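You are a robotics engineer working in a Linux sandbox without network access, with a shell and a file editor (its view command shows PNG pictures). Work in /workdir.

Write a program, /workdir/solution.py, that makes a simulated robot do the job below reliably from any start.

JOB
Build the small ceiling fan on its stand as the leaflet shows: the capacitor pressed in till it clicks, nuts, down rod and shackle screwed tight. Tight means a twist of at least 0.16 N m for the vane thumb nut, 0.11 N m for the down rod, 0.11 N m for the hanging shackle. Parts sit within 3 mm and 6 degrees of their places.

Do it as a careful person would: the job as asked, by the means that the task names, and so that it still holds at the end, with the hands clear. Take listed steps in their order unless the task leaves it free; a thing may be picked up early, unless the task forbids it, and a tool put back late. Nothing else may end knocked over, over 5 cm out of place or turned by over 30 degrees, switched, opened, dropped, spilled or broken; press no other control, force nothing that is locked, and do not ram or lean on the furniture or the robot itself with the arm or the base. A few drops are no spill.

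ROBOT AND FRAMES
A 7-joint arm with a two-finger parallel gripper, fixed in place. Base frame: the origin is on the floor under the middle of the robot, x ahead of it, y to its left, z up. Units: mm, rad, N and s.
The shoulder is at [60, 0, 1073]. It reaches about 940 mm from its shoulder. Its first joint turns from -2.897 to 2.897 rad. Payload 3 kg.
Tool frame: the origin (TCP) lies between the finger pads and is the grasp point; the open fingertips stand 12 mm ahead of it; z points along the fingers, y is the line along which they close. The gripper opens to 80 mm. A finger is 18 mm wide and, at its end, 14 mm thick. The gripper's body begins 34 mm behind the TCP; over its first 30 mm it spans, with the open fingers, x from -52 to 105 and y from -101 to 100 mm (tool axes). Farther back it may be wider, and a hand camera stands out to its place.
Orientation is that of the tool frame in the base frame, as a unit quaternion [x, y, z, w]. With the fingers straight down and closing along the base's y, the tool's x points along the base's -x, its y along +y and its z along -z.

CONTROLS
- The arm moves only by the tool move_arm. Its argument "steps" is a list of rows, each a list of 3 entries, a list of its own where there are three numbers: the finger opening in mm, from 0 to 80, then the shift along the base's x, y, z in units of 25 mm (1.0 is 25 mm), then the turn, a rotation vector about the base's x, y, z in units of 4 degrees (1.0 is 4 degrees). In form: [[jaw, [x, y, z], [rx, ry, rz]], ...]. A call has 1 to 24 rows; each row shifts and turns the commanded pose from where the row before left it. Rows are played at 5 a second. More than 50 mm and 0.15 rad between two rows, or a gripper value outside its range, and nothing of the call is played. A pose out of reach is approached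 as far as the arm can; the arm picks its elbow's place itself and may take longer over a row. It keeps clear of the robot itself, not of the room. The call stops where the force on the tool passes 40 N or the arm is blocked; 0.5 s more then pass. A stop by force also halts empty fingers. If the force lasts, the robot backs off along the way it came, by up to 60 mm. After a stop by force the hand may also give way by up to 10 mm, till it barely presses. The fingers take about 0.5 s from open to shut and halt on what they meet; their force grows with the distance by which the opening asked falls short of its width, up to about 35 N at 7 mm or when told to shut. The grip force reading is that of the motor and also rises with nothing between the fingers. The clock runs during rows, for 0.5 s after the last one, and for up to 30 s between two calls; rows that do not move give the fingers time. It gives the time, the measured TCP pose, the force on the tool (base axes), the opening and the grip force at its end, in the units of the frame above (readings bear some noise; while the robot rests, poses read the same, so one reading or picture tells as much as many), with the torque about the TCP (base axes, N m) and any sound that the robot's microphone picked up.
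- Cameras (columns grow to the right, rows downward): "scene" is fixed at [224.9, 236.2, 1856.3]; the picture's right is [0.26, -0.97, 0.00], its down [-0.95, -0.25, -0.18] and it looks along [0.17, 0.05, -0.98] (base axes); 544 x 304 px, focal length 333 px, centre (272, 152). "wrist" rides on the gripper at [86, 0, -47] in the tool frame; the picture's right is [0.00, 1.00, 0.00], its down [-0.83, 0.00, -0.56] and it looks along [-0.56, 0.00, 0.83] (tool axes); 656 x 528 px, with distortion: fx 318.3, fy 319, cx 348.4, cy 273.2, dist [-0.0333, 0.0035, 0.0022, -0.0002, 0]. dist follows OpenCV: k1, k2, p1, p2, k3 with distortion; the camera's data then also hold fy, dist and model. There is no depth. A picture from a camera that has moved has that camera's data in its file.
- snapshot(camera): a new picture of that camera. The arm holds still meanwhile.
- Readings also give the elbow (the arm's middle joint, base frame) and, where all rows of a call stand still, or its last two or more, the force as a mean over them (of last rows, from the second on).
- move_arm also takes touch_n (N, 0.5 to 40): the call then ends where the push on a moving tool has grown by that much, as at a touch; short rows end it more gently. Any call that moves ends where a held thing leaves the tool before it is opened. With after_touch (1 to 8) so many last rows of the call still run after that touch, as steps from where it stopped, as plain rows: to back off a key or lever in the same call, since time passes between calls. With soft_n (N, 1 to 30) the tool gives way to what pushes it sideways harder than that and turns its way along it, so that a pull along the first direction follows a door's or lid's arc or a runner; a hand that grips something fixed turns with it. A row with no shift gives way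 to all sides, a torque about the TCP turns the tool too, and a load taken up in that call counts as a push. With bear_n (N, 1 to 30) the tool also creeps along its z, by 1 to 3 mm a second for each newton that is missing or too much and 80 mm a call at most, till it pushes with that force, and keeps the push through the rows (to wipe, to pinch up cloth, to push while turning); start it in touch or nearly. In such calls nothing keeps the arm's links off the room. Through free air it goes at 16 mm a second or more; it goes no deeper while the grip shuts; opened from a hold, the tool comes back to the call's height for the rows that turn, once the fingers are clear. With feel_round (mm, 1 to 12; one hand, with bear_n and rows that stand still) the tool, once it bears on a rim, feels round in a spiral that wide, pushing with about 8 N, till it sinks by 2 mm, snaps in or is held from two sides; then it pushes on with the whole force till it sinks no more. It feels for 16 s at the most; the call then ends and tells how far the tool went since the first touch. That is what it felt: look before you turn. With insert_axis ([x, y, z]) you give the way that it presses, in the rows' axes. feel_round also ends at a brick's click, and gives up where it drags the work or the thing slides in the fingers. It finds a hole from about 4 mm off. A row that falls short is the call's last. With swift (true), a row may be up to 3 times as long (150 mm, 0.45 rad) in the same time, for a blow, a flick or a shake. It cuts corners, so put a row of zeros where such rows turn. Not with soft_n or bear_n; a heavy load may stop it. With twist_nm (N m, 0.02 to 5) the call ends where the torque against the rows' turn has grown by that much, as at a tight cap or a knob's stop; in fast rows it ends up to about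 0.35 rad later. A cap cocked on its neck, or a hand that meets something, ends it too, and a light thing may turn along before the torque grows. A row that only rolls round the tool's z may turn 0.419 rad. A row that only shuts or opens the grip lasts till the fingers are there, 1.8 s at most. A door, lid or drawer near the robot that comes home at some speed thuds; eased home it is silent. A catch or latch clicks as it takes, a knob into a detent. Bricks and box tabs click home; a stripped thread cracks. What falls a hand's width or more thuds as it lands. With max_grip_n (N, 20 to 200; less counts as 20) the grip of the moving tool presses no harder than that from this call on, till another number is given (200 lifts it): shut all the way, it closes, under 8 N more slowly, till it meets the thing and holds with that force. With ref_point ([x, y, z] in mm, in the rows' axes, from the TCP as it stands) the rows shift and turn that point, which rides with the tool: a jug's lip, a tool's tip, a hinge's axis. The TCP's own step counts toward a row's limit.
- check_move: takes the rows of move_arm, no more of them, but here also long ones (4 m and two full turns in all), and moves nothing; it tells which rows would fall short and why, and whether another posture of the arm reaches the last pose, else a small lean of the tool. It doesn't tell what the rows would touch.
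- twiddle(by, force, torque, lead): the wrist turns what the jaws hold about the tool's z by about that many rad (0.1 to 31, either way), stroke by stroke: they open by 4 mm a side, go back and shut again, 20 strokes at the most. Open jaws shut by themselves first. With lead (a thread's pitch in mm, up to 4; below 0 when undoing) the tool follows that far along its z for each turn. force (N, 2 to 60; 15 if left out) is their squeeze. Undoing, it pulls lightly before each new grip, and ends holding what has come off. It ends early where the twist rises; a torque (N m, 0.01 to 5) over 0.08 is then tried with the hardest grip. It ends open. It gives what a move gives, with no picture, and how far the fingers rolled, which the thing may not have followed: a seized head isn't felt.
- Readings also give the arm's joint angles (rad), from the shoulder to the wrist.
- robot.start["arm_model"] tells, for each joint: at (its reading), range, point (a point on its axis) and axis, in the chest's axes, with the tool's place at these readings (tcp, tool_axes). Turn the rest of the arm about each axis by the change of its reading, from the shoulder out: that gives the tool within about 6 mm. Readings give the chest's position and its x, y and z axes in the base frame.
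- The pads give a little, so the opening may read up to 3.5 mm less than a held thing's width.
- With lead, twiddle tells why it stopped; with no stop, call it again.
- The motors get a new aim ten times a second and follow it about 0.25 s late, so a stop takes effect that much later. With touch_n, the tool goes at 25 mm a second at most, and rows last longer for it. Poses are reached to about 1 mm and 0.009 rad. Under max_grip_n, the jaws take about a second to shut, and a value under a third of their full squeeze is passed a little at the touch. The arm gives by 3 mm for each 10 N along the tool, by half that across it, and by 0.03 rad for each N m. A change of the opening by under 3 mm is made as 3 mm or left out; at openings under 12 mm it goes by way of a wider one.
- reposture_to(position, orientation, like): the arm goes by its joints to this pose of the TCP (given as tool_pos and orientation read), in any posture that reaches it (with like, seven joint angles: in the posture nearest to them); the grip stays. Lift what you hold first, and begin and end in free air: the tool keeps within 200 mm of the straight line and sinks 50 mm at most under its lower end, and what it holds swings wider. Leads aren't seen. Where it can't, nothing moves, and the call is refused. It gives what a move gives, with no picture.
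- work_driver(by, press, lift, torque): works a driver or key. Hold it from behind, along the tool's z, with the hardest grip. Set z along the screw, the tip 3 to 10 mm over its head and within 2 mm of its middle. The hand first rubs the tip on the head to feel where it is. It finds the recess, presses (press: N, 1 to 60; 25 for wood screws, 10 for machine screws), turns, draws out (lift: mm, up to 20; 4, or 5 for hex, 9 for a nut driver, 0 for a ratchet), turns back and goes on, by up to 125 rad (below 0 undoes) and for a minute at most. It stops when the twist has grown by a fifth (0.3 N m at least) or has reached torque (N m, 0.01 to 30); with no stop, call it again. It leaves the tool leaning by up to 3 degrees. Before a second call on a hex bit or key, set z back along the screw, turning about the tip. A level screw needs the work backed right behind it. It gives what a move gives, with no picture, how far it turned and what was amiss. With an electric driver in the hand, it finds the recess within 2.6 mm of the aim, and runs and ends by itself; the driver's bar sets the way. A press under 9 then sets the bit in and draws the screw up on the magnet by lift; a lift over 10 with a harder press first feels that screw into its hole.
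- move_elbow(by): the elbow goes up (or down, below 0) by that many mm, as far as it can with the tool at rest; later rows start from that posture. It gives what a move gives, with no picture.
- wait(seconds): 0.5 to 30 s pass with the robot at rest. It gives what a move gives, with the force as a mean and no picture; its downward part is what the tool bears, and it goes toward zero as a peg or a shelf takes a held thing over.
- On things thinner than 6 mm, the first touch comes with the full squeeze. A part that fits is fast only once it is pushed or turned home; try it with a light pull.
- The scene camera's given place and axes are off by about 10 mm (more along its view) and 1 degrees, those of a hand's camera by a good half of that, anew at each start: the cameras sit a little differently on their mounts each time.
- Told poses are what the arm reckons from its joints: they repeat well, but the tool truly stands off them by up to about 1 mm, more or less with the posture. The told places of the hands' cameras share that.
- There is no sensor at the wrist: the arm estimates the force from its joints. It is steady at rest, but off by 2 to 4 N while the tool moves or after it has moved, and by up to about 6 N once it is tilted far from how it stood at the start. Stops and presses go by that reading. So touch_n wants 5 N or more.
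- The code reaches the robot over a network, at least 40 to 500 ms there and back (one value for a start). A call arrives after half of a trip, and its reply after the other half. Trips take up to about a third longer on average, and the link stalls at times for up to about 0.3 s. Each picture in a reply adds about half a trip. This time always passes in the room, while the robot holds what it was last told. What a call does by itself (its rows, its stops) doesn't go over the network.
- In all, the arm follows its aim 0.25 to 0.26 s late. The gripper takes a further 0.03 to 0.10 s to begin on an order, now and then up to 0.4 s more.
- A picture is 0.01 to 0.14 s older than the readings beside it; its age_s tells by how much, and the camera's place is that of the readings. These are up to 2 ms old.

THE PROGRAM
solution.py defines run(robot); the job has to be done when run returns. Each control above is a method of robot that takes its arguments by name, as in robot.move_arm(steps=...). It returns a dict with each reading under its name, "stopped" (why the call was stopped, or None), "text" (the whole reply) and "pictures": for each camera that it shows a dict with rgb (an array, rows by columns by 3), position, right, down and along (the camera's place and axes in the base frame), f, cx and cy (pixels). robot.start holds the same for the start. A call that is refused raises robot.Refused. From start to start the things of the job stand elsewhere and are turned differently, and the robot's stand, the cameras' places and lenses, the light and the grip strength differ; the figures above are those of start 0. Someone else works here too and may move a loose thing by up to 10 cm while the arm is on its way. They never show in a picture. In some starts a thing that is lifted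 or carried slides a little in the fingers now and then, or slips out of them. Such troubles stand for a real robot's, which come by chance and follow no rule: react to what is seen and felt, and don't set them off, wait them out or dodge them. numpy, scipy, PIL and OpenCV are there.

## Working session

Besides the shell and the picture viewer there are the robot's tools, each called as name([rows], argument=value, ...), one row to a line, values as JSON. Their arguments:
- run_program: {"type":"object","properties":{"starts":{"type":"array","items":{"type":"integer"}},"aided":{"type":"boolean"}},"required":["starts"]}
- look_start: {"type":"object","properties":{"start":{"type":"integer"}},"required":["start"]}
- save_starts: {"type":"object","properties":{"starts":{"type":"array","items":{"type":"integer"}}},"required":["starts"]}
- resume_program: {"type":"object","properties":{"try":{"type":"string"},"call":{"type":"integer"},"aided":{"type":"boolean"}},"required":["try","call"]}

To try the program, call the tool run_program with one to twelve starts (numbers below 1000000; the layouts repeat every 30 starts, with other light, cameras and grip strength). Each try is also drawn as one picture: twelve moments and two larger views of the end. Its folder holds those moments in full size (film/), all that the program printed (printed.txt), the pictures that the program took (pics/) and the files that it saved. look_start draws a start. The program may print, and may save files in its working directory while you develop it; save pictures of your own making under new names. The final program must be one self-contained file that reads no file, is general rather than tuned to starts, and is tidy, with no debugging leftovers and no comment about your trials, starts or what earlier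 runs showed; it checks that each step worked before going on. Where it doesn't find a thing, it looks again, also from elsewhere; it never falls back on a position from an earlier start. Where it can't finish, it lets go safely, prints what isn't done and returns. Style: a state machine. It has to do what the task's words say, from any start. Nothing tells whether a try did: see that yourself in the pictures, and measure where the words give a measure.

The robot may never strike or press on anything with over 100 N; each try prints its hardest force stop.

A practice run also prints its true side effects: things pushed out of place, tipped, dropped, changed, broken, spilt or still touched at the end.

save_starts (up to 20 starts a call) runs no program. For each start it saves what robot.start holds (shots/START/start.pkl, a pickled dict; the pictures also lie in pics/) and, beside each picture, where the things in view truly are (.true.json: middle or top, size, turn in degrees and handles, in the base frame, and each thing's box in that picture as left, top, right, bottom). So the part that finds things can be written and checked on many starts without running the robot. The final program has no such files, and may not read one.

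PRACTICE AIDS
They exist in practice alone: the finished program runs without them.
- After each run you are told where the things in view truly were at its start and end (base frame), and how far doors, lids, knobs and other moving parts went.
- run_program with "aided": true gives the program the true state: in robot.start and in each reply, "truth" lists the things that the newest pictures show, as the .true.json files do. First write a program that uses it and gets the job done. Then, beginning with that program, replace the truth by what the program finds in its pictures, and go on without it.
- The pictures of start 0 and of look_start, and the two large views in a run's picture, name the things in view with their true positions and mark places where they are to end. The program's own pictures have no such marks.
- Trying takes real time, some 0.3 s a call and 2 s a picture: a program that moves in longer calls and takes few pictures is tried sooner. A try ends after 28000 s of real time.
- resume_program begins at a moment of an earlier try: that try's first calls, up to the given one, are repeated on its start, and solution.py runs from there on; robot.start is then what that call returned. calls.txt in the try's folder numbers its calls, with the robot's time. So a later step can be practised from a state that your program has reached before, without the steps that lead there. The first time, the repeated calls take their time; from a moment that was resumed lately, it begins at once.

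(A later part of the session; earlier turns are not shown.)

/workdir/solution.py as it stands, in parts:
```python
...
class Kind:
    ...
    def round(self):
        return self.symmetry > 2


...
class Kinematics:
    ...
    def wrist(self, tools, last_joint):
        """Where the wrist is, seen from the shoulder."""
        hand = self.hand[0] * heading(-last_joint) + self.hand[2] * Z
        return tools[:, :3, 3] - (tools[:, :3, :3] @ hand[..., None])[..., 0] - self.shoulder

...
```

run_program(starts=[95,106,99,64,67,78], aided=false)

```text
start 95: the program ran to its end; ended at 1879 s after 579 calls; force stops 0; side effects: none; picture: runs/040_start95/film.png
truly, at the start (base frame, mm): fan motor middle [583.0, 488.0, 785.0], turned -45.0 degrees; fan vane middle [244.0, 711.0, 766.0], turned 44.0 degrees; fan vane middle [303.0, 649.0, 766.0], turned 44.0 degrees; fan vane middle [362.0, 588.0, 766.0], turned 44.0 degrees; motor canopy middle [837.0, 308.0, 781.0], turned -1.0 degrees; rod sleeve middle [729.0, 202.0, 763.0], turned -173.0 degrees; ceiling canopy middle [736.0, 58.0, 772.0], turned -87.0 degrees; vane thumb nut middle [679.0, 174.0, 755.0], turned -165.0 degrees; vane thumb nut middle [697.0, 243.0, 755.0], turned 113.0 degrees; vane thumb nut middle [722.0, 283.0, 755.0], turned -54.0 degrees; capacitor middle [826.0, 101.0, 758.0], turned 39.0 degrees; down rod middle [880.0, 169.0, 832.0], turned -54.0 degrees; hanging shackle middle [810.0, 146.0, 761.0], turned -154.0 degrees
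truly, at the end (base frame, mm): fan motor middle [559.0, 477.0, 785.0], turned -47.0 degrees; fan vane middle [551.0, 651.0, 818.0], turned 103.0 degrees; fan vane middle [474.0, 397.0, 818.0], turned -137.0 degrees; fan vane middle [732.0, 457.0, 818.0], turned -17.0 degrees; motor canopy middle [586.0, 502.0, 846.0], turned 66.0 degrees; rod sleeve middle [585.0, 502.0, 895.0], turned -153.0 degrees; ceiling canopy middle [586.0, 502.0, 934.0], turned -31.0 degrees; vane thumb nut middle [569.0, 576.0, 825.0], turned 52.0 degrees; vane thumb nut middle [530.0, 450.0, 825.0], turned 178.0 degrees; vane thumb nut middle [658.0, 479.0, 825.0], turned 6.0 degrees; down rod middle [586.0, 502.0, 897.0], turned 63.0 degrees; hanging shackle middle [586.0, 502.0, 992.0], turned -167.0 degrees
fit: the part has slipped out of the fingers

start 106: the program ran to its end; ended at 1832 s after 566 calls; force stops 1, the hardest at 40 N; side effects: none; picture: runs/040_start106/film.png
truly, at the start (base frame, mm): fan motor middle [598.0, 499.0, 785.0], turned -44.0 degrees; fan vane middle [251.0, 736.0, 766.0], turned 47.0 degrees; fan vane middle [313.0, 679.0, 766.0], turned 47.0 degrees; fan vane middle [376.0, 621.0, 766.0], turned 47.0 degrees; motor canopy middle [811.0, 316.0, 780.0], turned -178.0 degrees; rod sleeve middle [689.0, 198.0, 763.0], turned -46.0 degrees; ceiling canopy middle [733.0, 94.0, 772.0], turned -46.0 degrees; vane thumb nut middle [660.0, 147.0, 755.0], turned 10.0 degrees; vane thumb nut middle [640.0, 241.0, 755.0], turned -46.0 degrees; vane thumb nut middle [665.0, 270.0, 755.0], turned -136.0 degrees; capacitor middle [727.0, 273.0, 758.0], turned 85.0 degrees; down rod middle [855.0, 191.0, 832.0], turned -46.0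 degrees; hanging shackle middle [760.0, 194.0, 761.0], turned -80.0 degrees
truly, at the end (base frame, mm): fan motor middle [569.0, 472.0, 785.0], turned -45.0 degrees; fan vane middle [554.0, 646.0, 818.0], turned 105.0 degrees; fan vane middle [487.0, 389.0, 818.0], turned -135.0 degrees; fan vane middle [743.0, 462.0, 818.0], turned -13.0 degrees; motor canopy middle [594.0, 498.0, 846.0], turned -116.0 degrees; rod sleeve middle [594.0, 498.0, 895.0], turned -15.0 degrees; ceiling canopy middle [594.0, 498.0, 934.0], turned -53.0 degrees; vane thumb nut middle [574.0, 571.0, 825.0], turned 62.0 degrees; vane thumb nut middle [541.0, 444.0, 825.0], turned -44.0 degrees; vane thumb nut middle [668.0, 479.0, 825.0], turned -13.0 degrees; down rod middle [594.0, 498.0, 897.0], turned -9.0 degrees; hanging shackle middle [594.0, 498.0, 992.0], turned 180.0 degrees

start 99: the program ran to its end; ended at 1929 s after 566 calls; force stops 0; side effects: none; picture: runs/040_start99/film.png
truly, at the start (base frame, mm): fan motor middle [560.0, 539.0, 785.0], turned -46.0 degrees; fan vane middle [190.0, 750.0, 766.0], turned 46.0 degrees; fan vane middle [252.0, 691.0, 766.0], turned 46.0 degrees; fan vane middle [313.0, 632.0, 766.0], turned 46.0 degrees; motor canopy middle [771.0, 285.0, 782.0], turned -59.0 degrees; rod sleeve middle [682.0, 205.0, 763.0], turned 136.0 degrees; ceiling canopy middle [724.0, 100.0, 772.0], turned -137.0 degrees; vane thumb nut middle [549.0, 265.0, 749.0], turned 121.0 degrees; vane thumb nut middle [566.0, 201.0, 751.0], turned 156.0 degrees; vane thumb nut middle [692.0, 363.0, 755.0], turned -16.0 degrees; capacitor middle [622.0, 213.0, 758.0], turned 174.0 degrees; down rod middle [834.0, 231.0, 832.0],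 turned -47.0 degrees; hanging shackle middle [879.0, 209.0, 759.0], turned -147.0 degrees; parts board middle [714.0, 236.0, 750.0], turned -47.0 degrees
truly, at the end (base frame, mm): fan motor middle [532.0, 510.0, 785.0], turned -46.0 degrees; fan vane middle [522.0, 683.0, 818.0], turned 104.0 degrees; fan vane middle [449.0, 429.0, 818.0], turned -136.0 degrees; fan vane middle [705.0, 492.0, 818.0], turned -16.0 degrees; motor canopy middle [559.0, 535.0, 846.0], turned -22.0 degrees; rod sleeve middle [558.0, 535.0, 895.0], turned -175.0 degrees; ceiling canopy middle [558.0, 535.0, 934.0], turned -126.0 degrees; vane thumb nut middle [503.0, 482.0, 825.0], turned -142.0 degrees; vane thumb nut middle [540.0, 609.0, 825.0], turned 9.0 degrees; vane thumb nut middle [631.0, 514.0, 825.0], turned -3.0 degrees; down rod middle [558.0, 535.0, 897.0], turned 7.0 degrees; hanging shackle middle [558.0, 535.0, 992.0], turned 179.0 degrees

start 64: the program ran to its end; ended at 1881 s after 533 calls; force stops 0; side effects: none; picture: runs/040_start64/film.png
truly, at the start (base frame, mm): fan motor middle [542.0, 442.0, 785.0], turned -43.0 degrees; fan vane middle [155.0, 628.0, 766.0], turned 45.0 degrees; fan vane middle [215.0, 568.0, 766.0], turned 45.0 degrees; fan vane middle [276.0, 508.0, 766.0], turned 45.0 degrees; motor canopy middle [717.0, 212.0, 782.0], turned -134.0 degrees; rod sleeve middle [651.0, 164.0, 763.0], turned 124.0 degrees; ceiling canopy middle [714.0, -51.0, 767.0], turned -17.0 degrees; vane thumb nut middle [564.0, 103.0, 755.0], turned -66.0 degrees; vane thumb nut middle [766.0, 74.0, 755.0], turned 63.0 degrees; vane thumb nut middle [682.0, 283.0, 755.0], turned 67.0 degrees; capacitor middle [680.0, 127.0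, 758.0], turned -47.0 degrees; down rod middle [795.0, 130.0, 832.0], turned -45.0 degrees; hanging shackle middle [601.0, 45.0, 761.0], turned -97.0 degrees; parts board middle [675.0, 130.0, 750.0], turned -45.0 degrees
truly, at the end (base frame, mm): fan motor middle [541.0, 442.0, 785.0], turned -43.0 degrees; fan vane middle [522.0, 615.0, 818.0], turned 107.0 degrees; fan vane middle [462.0, 357.0, 818.0], turned -134.0 degrees; fan vane middle [715.0, 433.0, 818.0], turned -14.0 degrees; motor canopy middle [566.0, 468.0, 846.0], turned -108.0 degrees; rod sleeve middle [565.0, 468.0, 895.0], turned 167.0 degrees; ceiling canopy middle [566.0, 468.0, 934.0], turned 95.0 degrees; vane thumb nut middle [514.0, 413.0, 825.0], turned -31.0 degrees; vane thumb nut middle [544.0, 541.0, 825.0], turned -133.0 degrees; vane thumb nut middle [640.0, 450.0, 825.0], turned 78.0 degrees; down rod middle [566.0, 468.0, 897.0], turned -7.0 degrees; hanging shackle middle [566.0, 468.0, 992.0], turned -178.0 degrees

start 67: the program ran to its end; ended at 1809 s after 535 calls; force stops 0; side effects: none; picture: runs/040_start67/film.png
truly, at the start (base frame, mm): fan motor middle [507.0, 476.0, 785.0], turned -46.0 degrees; fan vane middle [164.0, 703.0, 766.0], turned 43.0 degrees; fan vane middle [222.0, 641.0, 766.0], turned 43.0 degrees; fan vane middle [280.0, 579.0, 766.0], turned 43.0 degrees; motor canopy middle [718.0, 243.0, 782.0], turned -23.0 degrees; rod sleeve middle [605.0, 200.0, 763.0], turned 119.0 degrees; ceiling canopy middle [650.0, 71.0, 772.0], turned 138.0 degrees; vane thumb nut middle [490.0, 199.0, 749.0], turned -12.0 degrees; vane thumb nut middle [614.0, 132.0, 755.0], turned -135.0 degrees; vane thumb nut middle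 [678.0, 364.0, 755.0], turned 41.0 degrees; capacitor middle [754.0, 76.0, 750.0], turned -42.0 degrees; down rod middle [795.0, 201.0, 832.0], turned -45.0 degrees; hanging shackle middle [789.0, 149.0, 761.0], turned 13.0 degrees
truly, at the end (base frame, mm): fan motor middle [506.0, 476.0, 785.0], turned -46.0 degrees; fan vane middle [495.0, 650.0, 818.0], turned 104.0 degrees; fan vane middle [423.0, 395.0, 818.0], turned -136.0 degrees; fan vane middle [679.0, 458.0, 818.0], turned -16.0 degrees; motor canopy middle [533.0, 500.0, 846.0], turned 5.0 degrees; rod sleeve middle [533.0, 501.0, 895.0], turned 152.0 degrees; ceiling canopy middle [533.0, 502.0, 934.0], turned 169.0 degrees; vane thumb nut middle [478.0, 448.0, 825.0], turned 72.0 degrees; vane thumb nut middle [514.0, 575.0, 825.0], turned -91.0 degrees; vane thumb nut middle [606.0, 480.0, 825.0], turned 46.0 degrees; down rod middle [533.0, 501.0, 897.0], turned -16.0 degrees; hanging shackle middle [533.0, 501.0, 992.0], turned -166.0 degrees

start 78: the program ran to its end; ended at 1792 s after 546 calls; force stops 0; side effects: none; picture: runs/040_start78/film.png
truly, at the start (base frame, mm): fan motor middle [597.0, -22.0, 785.0], turned -92.0 degrees; fan vane middle [519.0, 385.0, 766.0], turned 0.0 degrees; fan vane middle [519.0, 300.0, 766.0], turned 0.0 degrees; fan vane middle [519.0, 215.0, 766.0], turned 0.0 degrees; motor canopy middle [598.0, -348.0, 782.0], turned -176.0 degrees; rod sleeve middle [489.0, -328.0, 763.0], turned -21.0 degrees; ceiling canopy middle [406.0, -427.0, 772.0], turned 41.0 degrees; vane thumb nut middle [410.0, -197.0, 752.0], turned -179.0 degrees; vane thumb nut middle [490.0, -280.0, 755.0], turned 72.0 degrees; vane thumb nut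 middle [577.0, -244.0, 755.0], turned -91.0 degrees; capacitor middle [419.0, -264.0, 758.0], turned 102.0 degrees; down rod middle [604.0, -420.0, 832.0], turned -90.0 degrees; hanging shackle middle [517.0, -468.0, 759.0], turned -86.0 degrees; parts board middle [519.0, -335.0, 750.0], turned -90.0 degrees; leaflet middle [877.0, 31.0, 873.0], turned -91.0 degrees
truly, at the end (base frame, mm): fan motor middle [596.0, -21.0, 785.0], turned -92.0 degrees; fan vane middle [714.0, 106.0, 818.0], turned 58.0 degrees; fan vane middle [480.0, -17.0, 818.0], turned 178.0 degrees; fan vane middle [704.0, -159.0, 818.0], turned -63.0 degrees; motor canopy middle [633.0, -23.0, 846.0], turned -163.0 degrees; rod sleeve middle [633.0, -23.0, 895.0], turned 62.0 degrees; ceiling canopy middle [633.0, -22.0, 934.0], turned 117.0 degrees; vane thumb nut middle [673.0, 41.0, 825.0], turned -168.0 degrees; vane thumb nut middle [557.0, -20.0, 825.0], turned 151.0 degrees; vane thumb nut middle [668.0, -90.0, 825.0], turned -124.0 degrees; down rod middle [633.0, -23.0, 897.0], turned -52.0 degrees; hanging shackle middle [633.0, -23.0, 992.0], turned 148.0 degrees
truly, parts that move: cream welcome box right outer wall turns from 90 (shut) to 0 (open) degrees: 0 at the start, 0 to 0 on the way, 0 at the end; cream welcome box right inner wall turns from 90 (shut) to 0 (open) degrees: 0 at the start, 0 to 0 on the way, 0 at the end; cream welcome box front wall turns from 90 (shut) to 0 (open) degrees: 0 at the start, 0 to 0 on the way, 0 at the end
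```

```bash
cd /workdir && md5sum solution.py && ls runs | tail -12 && grep -c '' solution.py && grep 'not done' runs/04*/printed.txt; for d in runs/040*; do echo $d; cat $d/printed.txt | head; done
```

```text
bfffa0e3831f4d4458516ecab29617ff  solution.py
038_start86
039_start65
039_start71
039_start74
039_start76
039_start88
040_start106
040_start64
040_start67
040_start78
040_start95
040_start99
2411
runs/040_start106
runs/040_start64
runs/040_start67
runs/040_start78
runs/040_start95
fit: the part has slipped out of the fingers
runs/040_start99
```

run_program(starts=[82,113,79,104,61,87])

```text
start 82: the program ran to its end; ended at 2013 s after 512 calls; force stops 0; side effects: none; picture: runs/041_start82/film.png
truly, at the start (base frame, mm): fan motor middle [605.0, 441.0, 785.0], turned -44.0 degrees; fan vane middle [248.0, 657.0, 766.0], turned 46.0 degrees; fan vane middle [308.0, 598.0, 766.0], turned 46.0 degrees; fan vane middle [369.0, 538.0, 766.0], turned 46.0 degrees; motor canopy middle [769.0, 147.0, 782.0], turned 38.0 degrees; rod sleeve middle [738.0, 66.0, 763.0], turned -137.0 degrees; ceiling canopy middle [795.0, -52.0, 767.0], turned -176.0 degrees; vane thumb nut middle [684.0, 44.0, 755.0], turned 90.0 degrees; vane thumb nut middle [650.0, 176.0, 755.0], turned -45.0 degrees; vane thumb nut middle [728.0, 281.0, 755.0], turned -135.0 degrees; capacitor middle [633.0, 101.0, 758.0], turned 174.0 degrees; down rod middle [866.0, 130.0, 832.0], turned -45.0 degrees; hanging shackle middle [865.0, 183.0, 761.0], turned 31.0 degrees; parts board middle [306.0, 595.0, 750.0], turned -44.0 degrees; shower cap pack middle [151.0, 696.0, 749.0], turned -51.0 degrees
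truly, at the end (base frame, mm): fan motor middle [605.0, 441.0, 785.0], turned -45.0 degrees; fan vane middle [589.0, 614.0, 818.0], turned 106.0 degrees; fan vane middle [523.0, 358.0, 818.0], turned -134.0 degrees; fan vane middle [779.0, 429.0, 818.0], turned -15.0 degrees; motor canopy middle [631.0, 467.0, 846.0], turned 65.0 degrees; rod sleeve middle [631.0, 466.0, 895.0], turned -73.0 degrees; ceiling canopy middle [630.0, 467.0, 934.0], turned 169.0 degrees; vane thumb nut middle [610.0, 540.0, 825.0], turned -152.0 degrees; vane thumb nut middle [577.0, 412.0, 825.0], turned 31.0 degrees; vane thumb nut middle [704.0, 448.0, 825.0], turned -83.0 degrees; down rod middle [631.0, 467.0, 897.0], turned -3.0 degrees; hanging shackle middle [631.0, 467.0, 992.0], turned -179.0 degrees
truly, parts that move: cream welcome box right inner wall turns from 90 (shut) to 0 (open) degrees: 0 at the start, 0 to 0 on the way, 0 at the end

start 113: the program ran to its end; ended at 2368 s after 661 calls; force stops 0; side effects: none; picture: runs/041_start113/film.png
truly, at the start (base frame, mm): fan motor middle [449.0, 484.0, 785.0], turned 138.0 degrees; fan vane middle [76.0, 696.0, 766.0], turned 47.0 degrees; fan vane middle [138.0, 638.0, 766.0], turned 47.0 degrees; fan vane middle [200.0, 579.0, 766.0], turned 47.0 degrees; motor canopy middle [676.0, 263.0, 782.0], turned -36.0 degrees; rod sleeve middle [496.0, 187.0, 763.0], turned 41.0 degrees; ceiling canopy middle [625.0, 116.0, 772.0], turned 43.0 degrees; vane thumb nut middle [450.0, 221.0, 755.0], turned 162.0 degrees; vane thumb nut middle [525.0, 255.0, 755.0], turned 50.0 degrees; vane thumb nut middle [664.0, 370.0, 747.0], turned -168.0 degrees; capacitor middle [682.0, 153.0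, 758.0], turned -120.0 degrees; down rod middle [724.0, 201.0, 832.0], turned -45.0 degrees; hanging shackle middle [588.0, 198.0, 761.0], turned -180.0 degrees
truly, at the end (base frame, mm): fan motor middle [448.0, 483.0, 785.0], turned 138.0 degrees; fan vane middle [275.0, 490.0, 818.0], turned 167.0 degrees; fan vane middle [526.0, 570.0, 818.0], turned 47.0 degrees; fan vane middle [470.0, 310.0, 818.0], turned -72.0 degrees; motor canopy middle [424.0, 457.0, 846.0], turned -1.0 degrees; rod sleeve middle [423.0, 456.0, 895.0], turned -116.0 degrees; ceiling canopy middle [424.0, 457.0, 934.0], turned -12.0 degrees; vane thumb nut middle [446.0, 384.0, 825.0], turned 175.0 degrees; vane thumb nut middle [475.0, 513.0, 825.0], turned 163.0 degrees; vane thumb nut middle [349.0, 473.0, 825.0], turned 180.0 degrees; down rod middle [423.0, 456.0, 897.0], turned -14.0 degrees; hanging shackle middle [423.0, 456.0, 992.0], turned -162.0 degrees
fit: the part has slipped out of the fingers
the ceiling canopy has slid in the fingers
the shackle does not show where it was

start 79: the program ran to its end; ended at 1919 s after 503 calls; force stops 0; side effects: none; picture: runs/041_start79/film.png
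truly, at the start (base frame, mm): fan motor middle [562.0, 394.0, 785.0], turned -46.0 degrees; fan vane middle [242.0, 648.0, 766.0], turned 43.0 degrees; fan vane middle [299.0, 586.0, 766.0], turned 43.0 degrees; fan vane middle [357.0, 524.0, 766.0], turned 43.0 degrees; motor canopy middle [755.0, 164.0, 782.0], turned -44.0 degrees; rod sleeve middle [667.0, 107.0, 763.0], turned -44.0 degrees; ceiling canopy middle [687.0, -22.0, 772.0], turned 99.0 degrees; vane thumb nut middle [541.0, 88.0, 751.0], turned -133.0 degrees; vane thumb nut middle [737.0, 57.0, 755.0], turned -156.0 degrees; vane thumb nut middle [659.0, 192.0, 755.0], turned -44.0 degrees; capacitor middle [642.0, 68.0, 758.0], turned 91.0 degrees; down rod middle [833.0, 106.0, 832.0], turned -44.0 degrees; hanging shackle middle [794.0, 84.0, 761.0], turned -150.0 degrees; parts board middle [713.0, 104.0, 750.0], turned -44.0 degrees
truly, at the end (base frame, mm): fan motor middle [560.0, 394.0, 785.0], turned -46.0 degrees; fan vane middle [549.0, 568.0, 818.0], turned 104.0 degrees; fan vane middle [477.0, 312.0, 818.0], turned -136.0 degrees; fan vane middle [734.0, 379.0, 818.0], turned -15.0 degrees; motor canopy middle [586.0, 419.0, 846.0], turned -7.0 degrees; rod sleeve middle [586.0, 419.0, 895.0], turned -8.0 degrees; ceiling canopy middle [587.0, 420.0, 934.0], turned 112.0 degrees; vane thumb nut middle [532.0, 367.0, 825.0], turned 159.0 degrees; vane thumb nut middle [567.0, 493.0, 825.0], turned -162.0 degrees; vane thumb nut middle [660.0, 399.0, 825.0], turned -94.0 degrees; down rod middle [586.0, 420.0, 897.0], turned -10.0 degrees; hanging shackle middle [586.0, 420.0, 992.0], turned 179.0 degrees

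start 104: the program ran to its end; ended at 1817 s after 566 calls; force stops 0; side effects: none; picture: runs/041_start104/film.png
truly, at the start (base frame, mm): fan motor middle [377.0, 632.0, 785.0], turned -45.0 degrees; fan vane middle [28.0, 842.0, 766.0], turned 45.0 degrees; fan vane middle [87.0, 782.0, 766.0], turned 45.0 degrees; fan vane middle [147.0, 721.0, 766.0], turned 45.0 degrees; motor canopy middle [570.0, 417.0, 782.0], turned 138.0 degrees; rod sleeve middle [468.0, 325.0, 763.0], turned 134.0 degrees; ceiling canopy middle [517.0, 194.0, 772.0], turned 5.0 degrees; vane thumb nut middle [600.0, 310.0, 755.0], turned 110.0 degrees; vane thumb nut middle [412.0, 351.0, 755.0], turned -19.0 degrees; vane thumb nut middle [472.0, 408.0, 755.0], turned -71.0 degrees; capacitor middle [524.0, 325.0, 758.0], turned 154.0 degrees; down rod middle [653.0, 342.0, 832.0], turned -45.0 degrees; hanging shackle middle [697.0, 377.0, 758.0], turned -47.0 degrees
truly, at the end (base frame, mm): fan motor middle [382.0, 595.0, 785.0], turned -44.0 degrees; fan vane middle [365.0, 768.0, 818.0], turned 106.0 degrees; fan vane middle [301.0, 510.0, 818.0], turned -134.0 degrees; fan vane middle [555.0, 585.0, 818.0], turned -14.0 degrees; motor canopy middle [408.0, 621.0, 846.0], turned 161.0 degrees; rod sleeve middle [408.0, 621.0, 895.0], turned -167.0 degrees; ceiling canopy middle [407.0, 620.0, 934.0], turned 73.0 degrees; vane thumb nut middle [386.0, 694.0, 825.0], turned -4.0 degrees; vane thumb nut middle [355.0, 566.0, 825.0], turned 0.0 degrees; vane thumb nut middle [481.0, 603.0, 825.0], turned -83.0 degrees; down rod middle [407.0, 621.0, 897.0], turned -19.0 degrees; hanging shackle middle [407.0, 621.0, 992.0], turned -150.0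 degrees

start 61: the program ran to its end; ended at 1887 s after 514 calls; force stops 0; side effects: none; picture: runs/041_start61/film.png
truly, at the start (base frame, mm): fan motor middle [442.0, 416.0, 785.0], turned -43.0 degrees; fan vane middle [81.0, 629.0, 766.0], turned 49.0 degrees; fan vane middle [145.0, 573.0, 766.0], turned 49.0 degrees; fan vane middle [209.0, 517.0, 766.0], turned 49.0 degrees; motor canopy middle [668.0, 239.0, 782.0], turned -7.0 degrees; rod sleeve middle [576.0, 120.0, 763.0], turned -96.0 degrees; ceiling canopy middle [547.0, 21.0, 772.0], turned -44.0 degrees; vane thumb nut middle [497.0, 127.0, 755.0], turned 36.0 degrees; vane thumb nut middle [530.0, 161.0, 755.0], turned 37.0 degrees; vane thumb nut middle [571.0, 202.0, 755.0], turned -179.0 degrees; capacitor middle [412.0, 163.0, 750.0], turned 148.0 degrees; down rod middle [724.0, 130.0, 832.0], turned -45.0 degrees; hanging shackle middle [660.0, 103.0, 761.0], turned -29.0 degrees; parts board middle [143.0, 571.0, 750.0], turned -41.0 degrees
truly, at the end (base frame, mm): fan motor middle [441.0, 414.0, 785.0], turned -43.0 degrees; fan vane middle [421.0, 587.0, 818.0], turned 107.0 degrees; fan vane middle [362.0, 329.0, 818.0], turned -133.0 degrees; fan vane middle [615.0, 407.0, 818.0], turned -13.0 degrees; motor canopy middle [466.0, 440.0, 846.0], turned 33.0 degrees; rod sleeve middle [466.0, 440.0, 895.0], turned -50.0 degrees; ceiling canopy middle [466.0, 441.0, 934.0], turned -27.0 degrees; vane thumb nut middle [443.0, 513.0, 825.0], turned 47.0 degrees; vane thumb nut middle [414.0, 385.0, 825.0], turned 73.0 degrees; vane thumb nut middle [540.0, 423.0, 825.0], turned -135.0 degrees; down rod middle [466.0, 440.0, 897.0], turned -16.0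 degrees; hanging shackle middle [466.0, 440.0, 992.0], turned -177.0 degrees
the motor canopy has slid in the fingers

start 87: the program ran to its end; ended at 1756 s after 529 calls; force stops 0; side effects: none; picture: runs/041_start87/film.png
truly, at the start (base frame, mm): fan motor middle [525.0, 424.0, 785.0], turned -47.0 degrees; fan vane middle [171.0, 638.0, 766.0], turned 45.0 degrees; fan vane middle [231.0, 578.0, 766.0], turned 45.0 degrees; fan vane middle [291.0, 518.0, 766.0], turned 45.0 degrees; motor canopy middle [732.0, 271.0, 780.0], turned -141.0 degrees; rod sleeve middle [635.0, 156.0, 763.0], turned 77.0 degrees; ceiling canopy middle [659.0, 4.0, 772.0], turned -152.0 degrees; vane thumb nut middle [560.0, 115.0, 755.0], turned -17.0 degrees; vane thumb nut middle [704.0, 173.0, 755.0], turned -59.0 degrees; vane thumb nut middle [627.0, 214.0, 755.0], turned -45.0 degrees; capacitor middle [609.0, 78.0, 758.0], turned 84.0 degrees; down rod middle [800.0, 126.0, 832.0], turned -45.0 degrees; hanging shackle middle [759.0, 51.0, 761.0], turned -95.0 degrees; parts board middle [680.0, 126.0, 750.0], turned -45.0 degrees
truly, at the end (base frame, mm): fan motor middle [524.0, 424.0, 785.0], turned -47.0 degrees; fan vane middle [517.0, 597.0, 818.0], turned 103.0 degrees; fan vane middle [439.0, 344.0, 818.0], turned -137.0 degrees; fan vane middle [696.0, 402.0, 818.0], turned -18.0 degrees; motor canopy middle [550.0, 448.0, 846.0], turned -98.0 degrees; rod sleeve middle [552.0, 448.0, 895.0], turned 129.0 degrees; ceiling canopy middle [551.0, 448.0, 934.0], turned -80.0 degrees; vane thumb nut middle [534.0, 522.0, 825.0], turned 57.0 degrees; vane thumb nut middle [495.0, 397.0, 825.0], turned -59.0 degrees; vane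 thumb nut middle [624.0, 426.0, 825.0], turned -49.0 degrees; down rod middle [551.0, 448.0, 897.0], turned -5.0 degrees; hanging shackle middle [551.0, 448.0, 992.0], turned -167.0 degrees
the thumb nut has slid in the fingers
```

```bash
cd /workdir && md5sum solution.py && for d in runs/040* runs/041*; do echo "== $d"; cat $d/printed.txt; done; ls runs/041_start113 runs/041_start113/film; head -5 runs/041_start113/calls.txt; tail -5 runs/041_start113/calls.txt
```

```text
bfffa0e3831f4d4458516ecab29617ff  solution.py
== runs/040_start106
== runs/040_start64
== runs/040_start67
== runs/040_start78
== runs/040_start95
fit: the part has slipped out of the fingers
== runs/040_start99
== runs/041_start104
== runs/041_start113
fit: the part has slipped out of the fingers
the ceiling canopy has slid in the fingers
the shackle does not show where it was
== runs/041_start61
the motor canopy has slid in the fingers
== runs/041_start79
== runs/041_start82
== runs/041_start87
the thumb nut has slid in the fingers
runs/041_start113:
calls.txt
film
film.png
pics
printed.txt
solution.py

runs/041_start113/film:
00_0s.png
01_46s.png
02_122s.png
03_202s.png
04_325s.png
05_450s.png
06_724s.png
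07_1035s.png
08_1338s.png
09_1654s.png
10_1941s.png
11_2368s.png
1 0.3 s snapshot
2 5.2 s move_arm
3 5.6 s snapshot
4 11.1 s move_arm
5 11.6 s snapshot
657 2355.2 s move_arm
658 2355.6 s snapshot
659 2360.8 s move_arm
660 2361.3 s snapshot
661 2367.6 s move_arm
```

View /workdir/runs/041_start113/film.png

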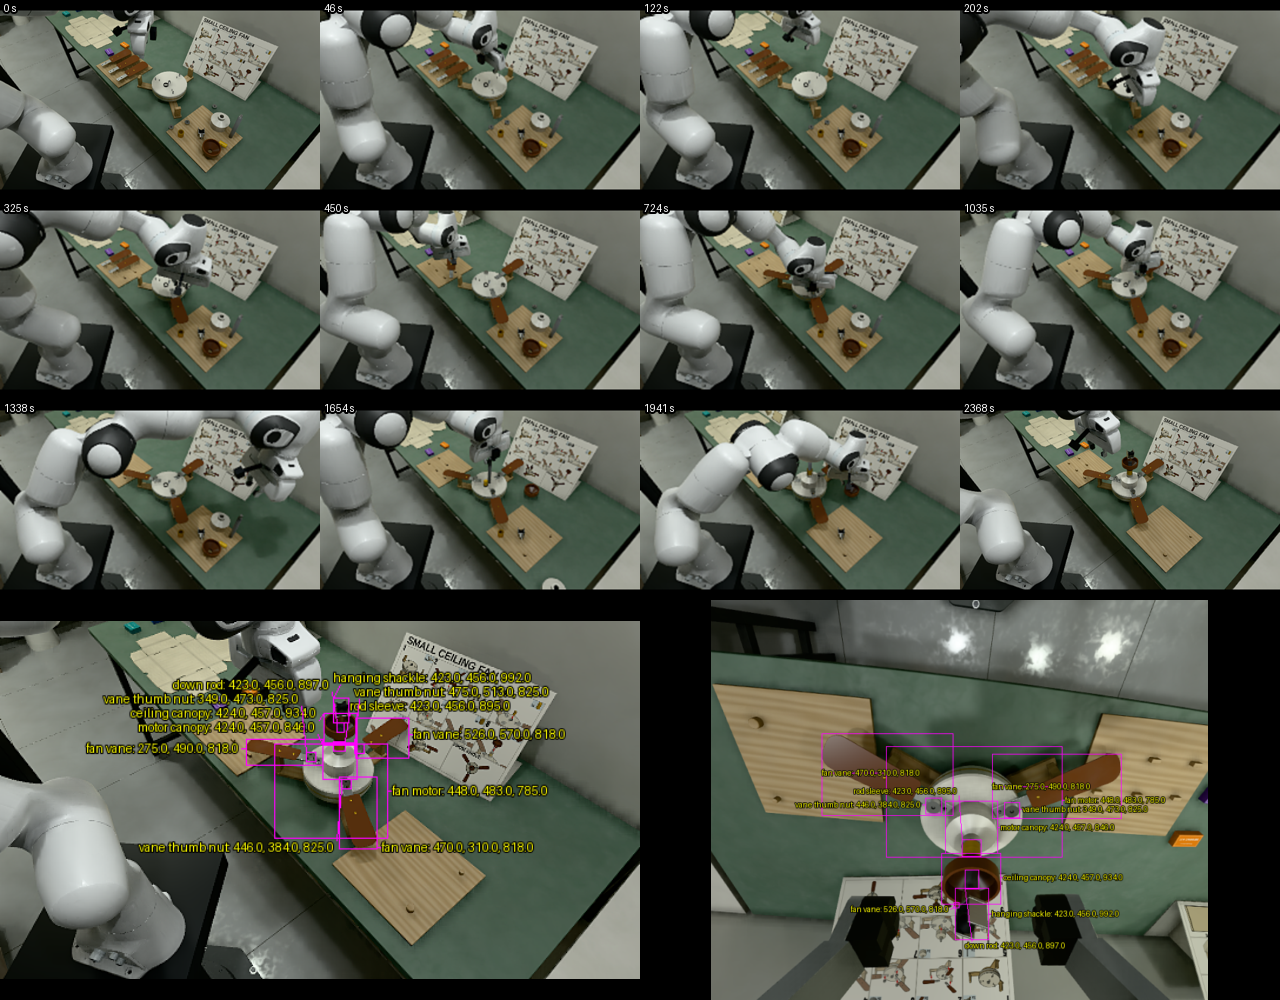

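```bash
cd /workdir && python - <<'E'
import glob,os
from PIL import Image, ImageDraw
ds=sorted(glob.glob('runs/040*'))+sorted(glob.glob('runs/041*'))
W,H=400,322
M=Image.new('RGB',(W*4,H*3))
for i,d in enumerate(ds):
    p=sorted(glob.glob(d+'/pics/*wrist.png'))
    im=Image.open(p[-2]).convert('RGB').resize((W,H))
    ImageDraw.Draw(im).text((4,4),d.split('/')[1],fill=(255,255,0))
    M.paste(im,((i%4)*W,(i//4)*H))
M.save('/tmp/ends_040_041.png')
print(len(ds))
E
for d in runs/040* runs/041*; do md5sum $d/solution.py; done | cut -c1-32 | sort | uniq -c
grep -v -E 'move_arm$|snapshot$' runs/040_start106/calls.txt | head -40
```

```text
12
     12 bfffa0e3831f4d4458516ecab29617ff
105 279.6 s move_elbow
185 493.2 s twiddle
187 559.1 s twiddle
189 578.3 s twiddle
228 702.4 s twiddle
230 767.4 s twiddle
232 784.9 s twiddle
256 835.2 s move_elbow
271 914.8 s twiddle
273 982.5 s twiddle
275 1004.6 s twiddle
320 1096.7 s move_elbow
389 1288.9 s twiddle
391 1366.8 s twiddle
531 1644.2 s move_elbow
546 1725.1 s twiddle
548 1777.6 s twiddle
550 1790.4 s twiddle
```

View /tmp/ends_040_041.png

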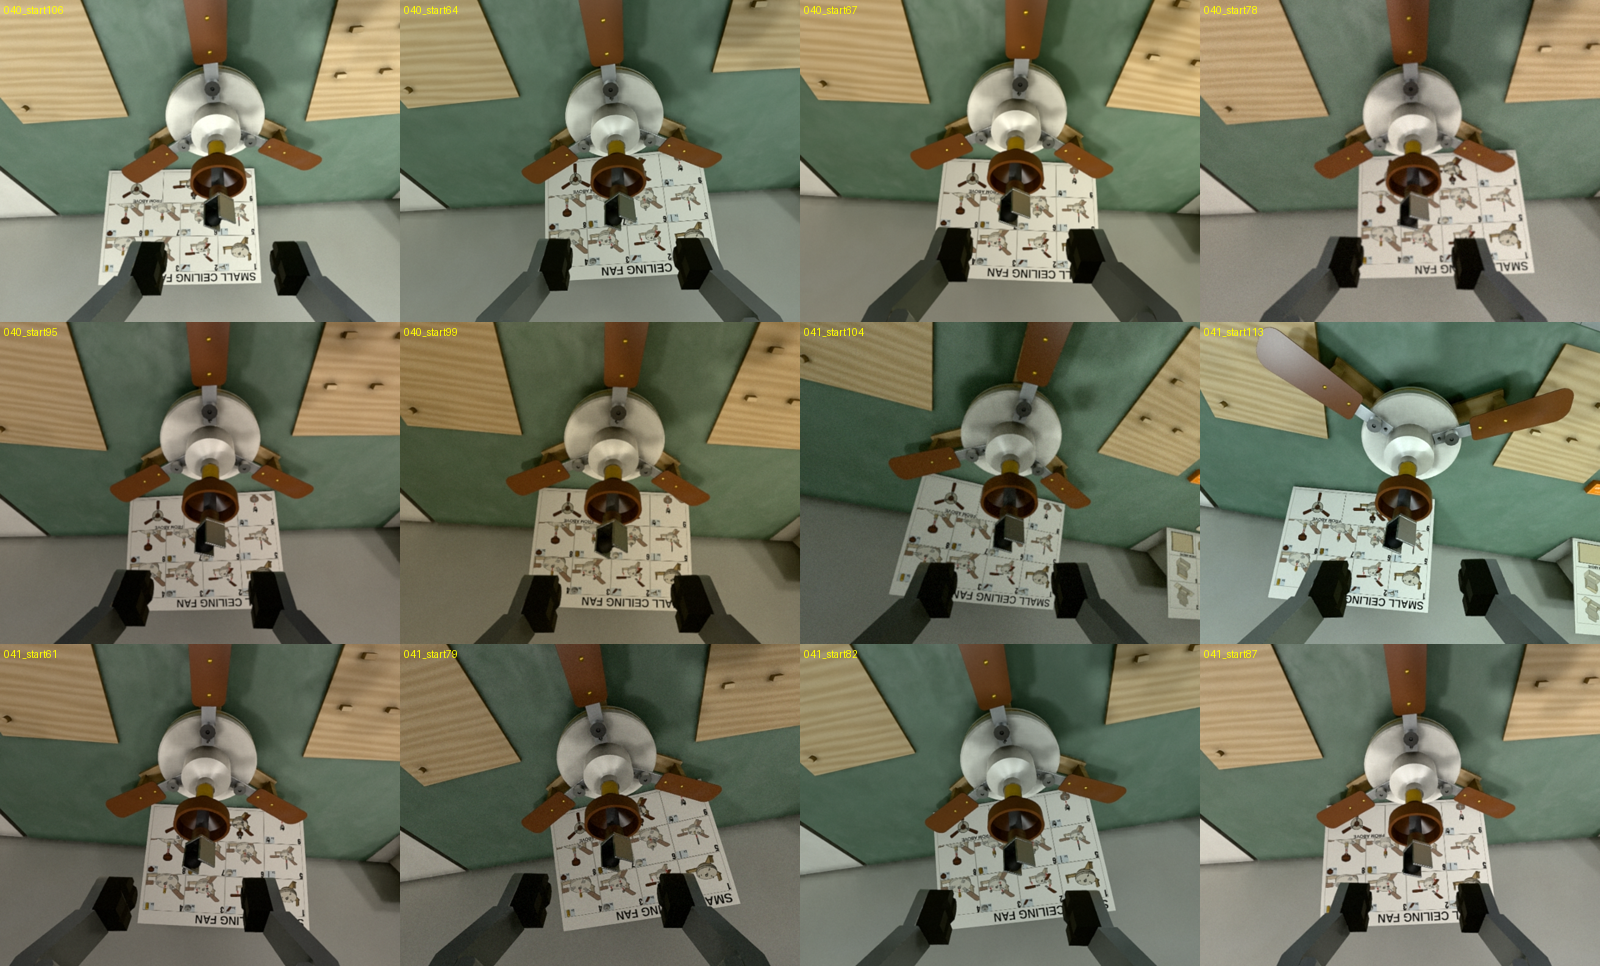

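```bash
cd /workdir && python - <<'E'
import numpy as np
from PIL import Image
R={
82:dict(m=(605,441,-45),v=[(589,614,106),(523,358,-134),(779,429,-15)],n=[(610,540),(577,412),(704,448)],ax=[(631,467),(631,466),(630,467),(631,467),(631,467)]),
113:dict(m=(448,483,138),v=[(275,490,167),(526,570,47),(470,310,-72)],n=[(446,384),(475,513),(349,473)],ax=[(424,457),(423,456),(424,457),(423,456),(423,456)]),
79:dict(m=(560,394,-46),v=[(549,568,104),(477,312,-136),(734,379,-15)],n=[(532,367),(567,493),(660,399)],ax=[(586,419),(586,419),(587,420),(586,420),(586,420)]),
104:dict(m=(382,595,-44),v=[(365,768,106),(301,510,-134),(555,585,-14)],n=[(386,694),(355,566),(481,603)],ax=[(408,621),(408,621),(407,620),(407,621),(407,621)]),
61:dict(m=(441,414,-43),v=[(421,587,107),(362,329,-133),(615,407,-13)],n=[(443,513),(414,385),(540,423)],ax=[(466,440),(466,440),(466,441),(466,440),(466,440)]),
87:dict(m=(524,424,-47),v=[(517,597,103),(439,344,-137),(696,402,-18)],n=[(534,522),(495,397),(624,426)],ax=[(550,448),(552,448),(551,448),(551,448),(551,448)])}
for s,r in R.items():
    c=np.mean(r['n'],0)
    off=max(np.hypot(*(np.array(a)-c)) for a in r['ax'])
    vr=[np.hypot(x-c[0],y-c[1]) for x,y,_ in r['v']]
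    va=[abs((np.degrees(np.arctan2(y-c[1],x-c[0]))-t+180)%360-180) for x,y,t in r['v']]
    vm=[abs((t-r['m'][2]-30+60)%120-60) for *_,t in r['v']]
    nr=[np.hypot(x-c[0],y-c[1]) for x,y in r['n']]
    print(s,'stack off axis %.1f'%off,'vane r',np.round(vr,1),'vane skew %.1f'%max(va),'vs motor',max(vm),'nut r',np.round(nr,1))
ims=[Image.open(f'runs/041_start113/film/{n}.png').convert('RGB') for n in ['08_1338s','09_1654s','10_1941s','11_2368s']]
w,h=ims[0].size
M=Image.new('RGB',(2*w,2*h))
for i,im in enumerate(ims): M.paste(im.resize((w,h)),((i%2)*w,(i//2)*h))
M.save('/tmp/s113.png'); print(w,h)
E
grep -n "slipped out of the fingers\|has slid in the fingers\|does not show where" solution.py; grep -n "open(\|pickle\|truth\|np.load\|imread" solution.py | head
```

```text
82 stack off axis 0.9 vane r [153.  152.7 153.4] vane skew 0.8 vs motor 1 nut r [76.1 76.4 76. ]
113 stack off axis 0.7 vane r [152.  152.9 153.9] vane skew 0.8 vs motor 1 nut r [76.1 76.4 76.1]
79 stack off axis 0.7 vane r [153.  153.4 153.2] vane skew 0.6 vs motor 1 nut r [75.7 75.8 76.5]
104 stack off axis 1.1 vane r [153.  153.7 152. ] vane skew 0.3 vs motor 0 nut r [76.1 75.9 75.8]
61 stack off axis 0.7 vane r [153.3 152.1 153. ] vane skew 0.4 vs motor 0 nut r [76.1 75.7 76.3]
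87 stack off axis 1.1 vane r [152.5 153.1 152.2] vane skew 0.3 vs motor 1 nut r [75.6 76.  76.3]
640 400
835:            raise Slipped("the part has slipped out of the fingers")
2147:            self.set_back(f"the {part.kind.name} does not show where it was")
2219:                self.set_back(f"the {kind.name} has slid in the fingers")
```

View /tmp/s113.png

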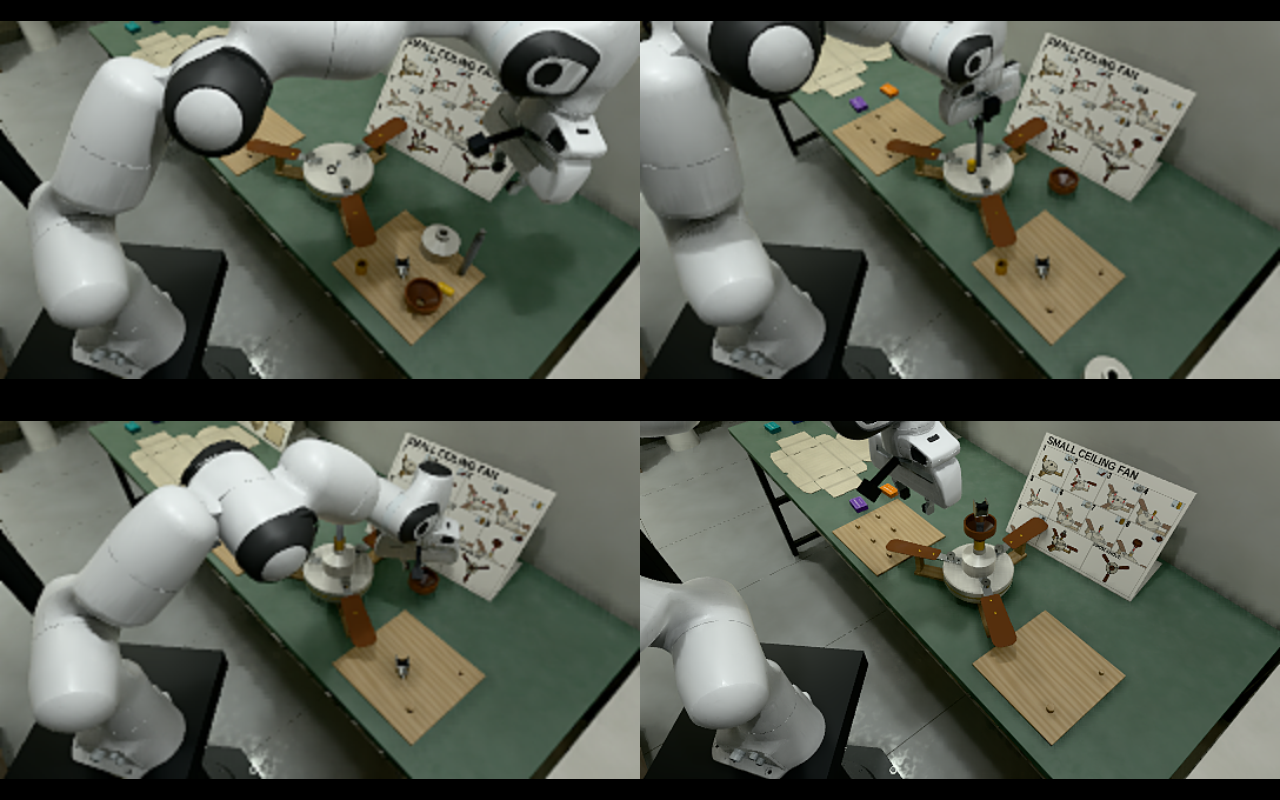

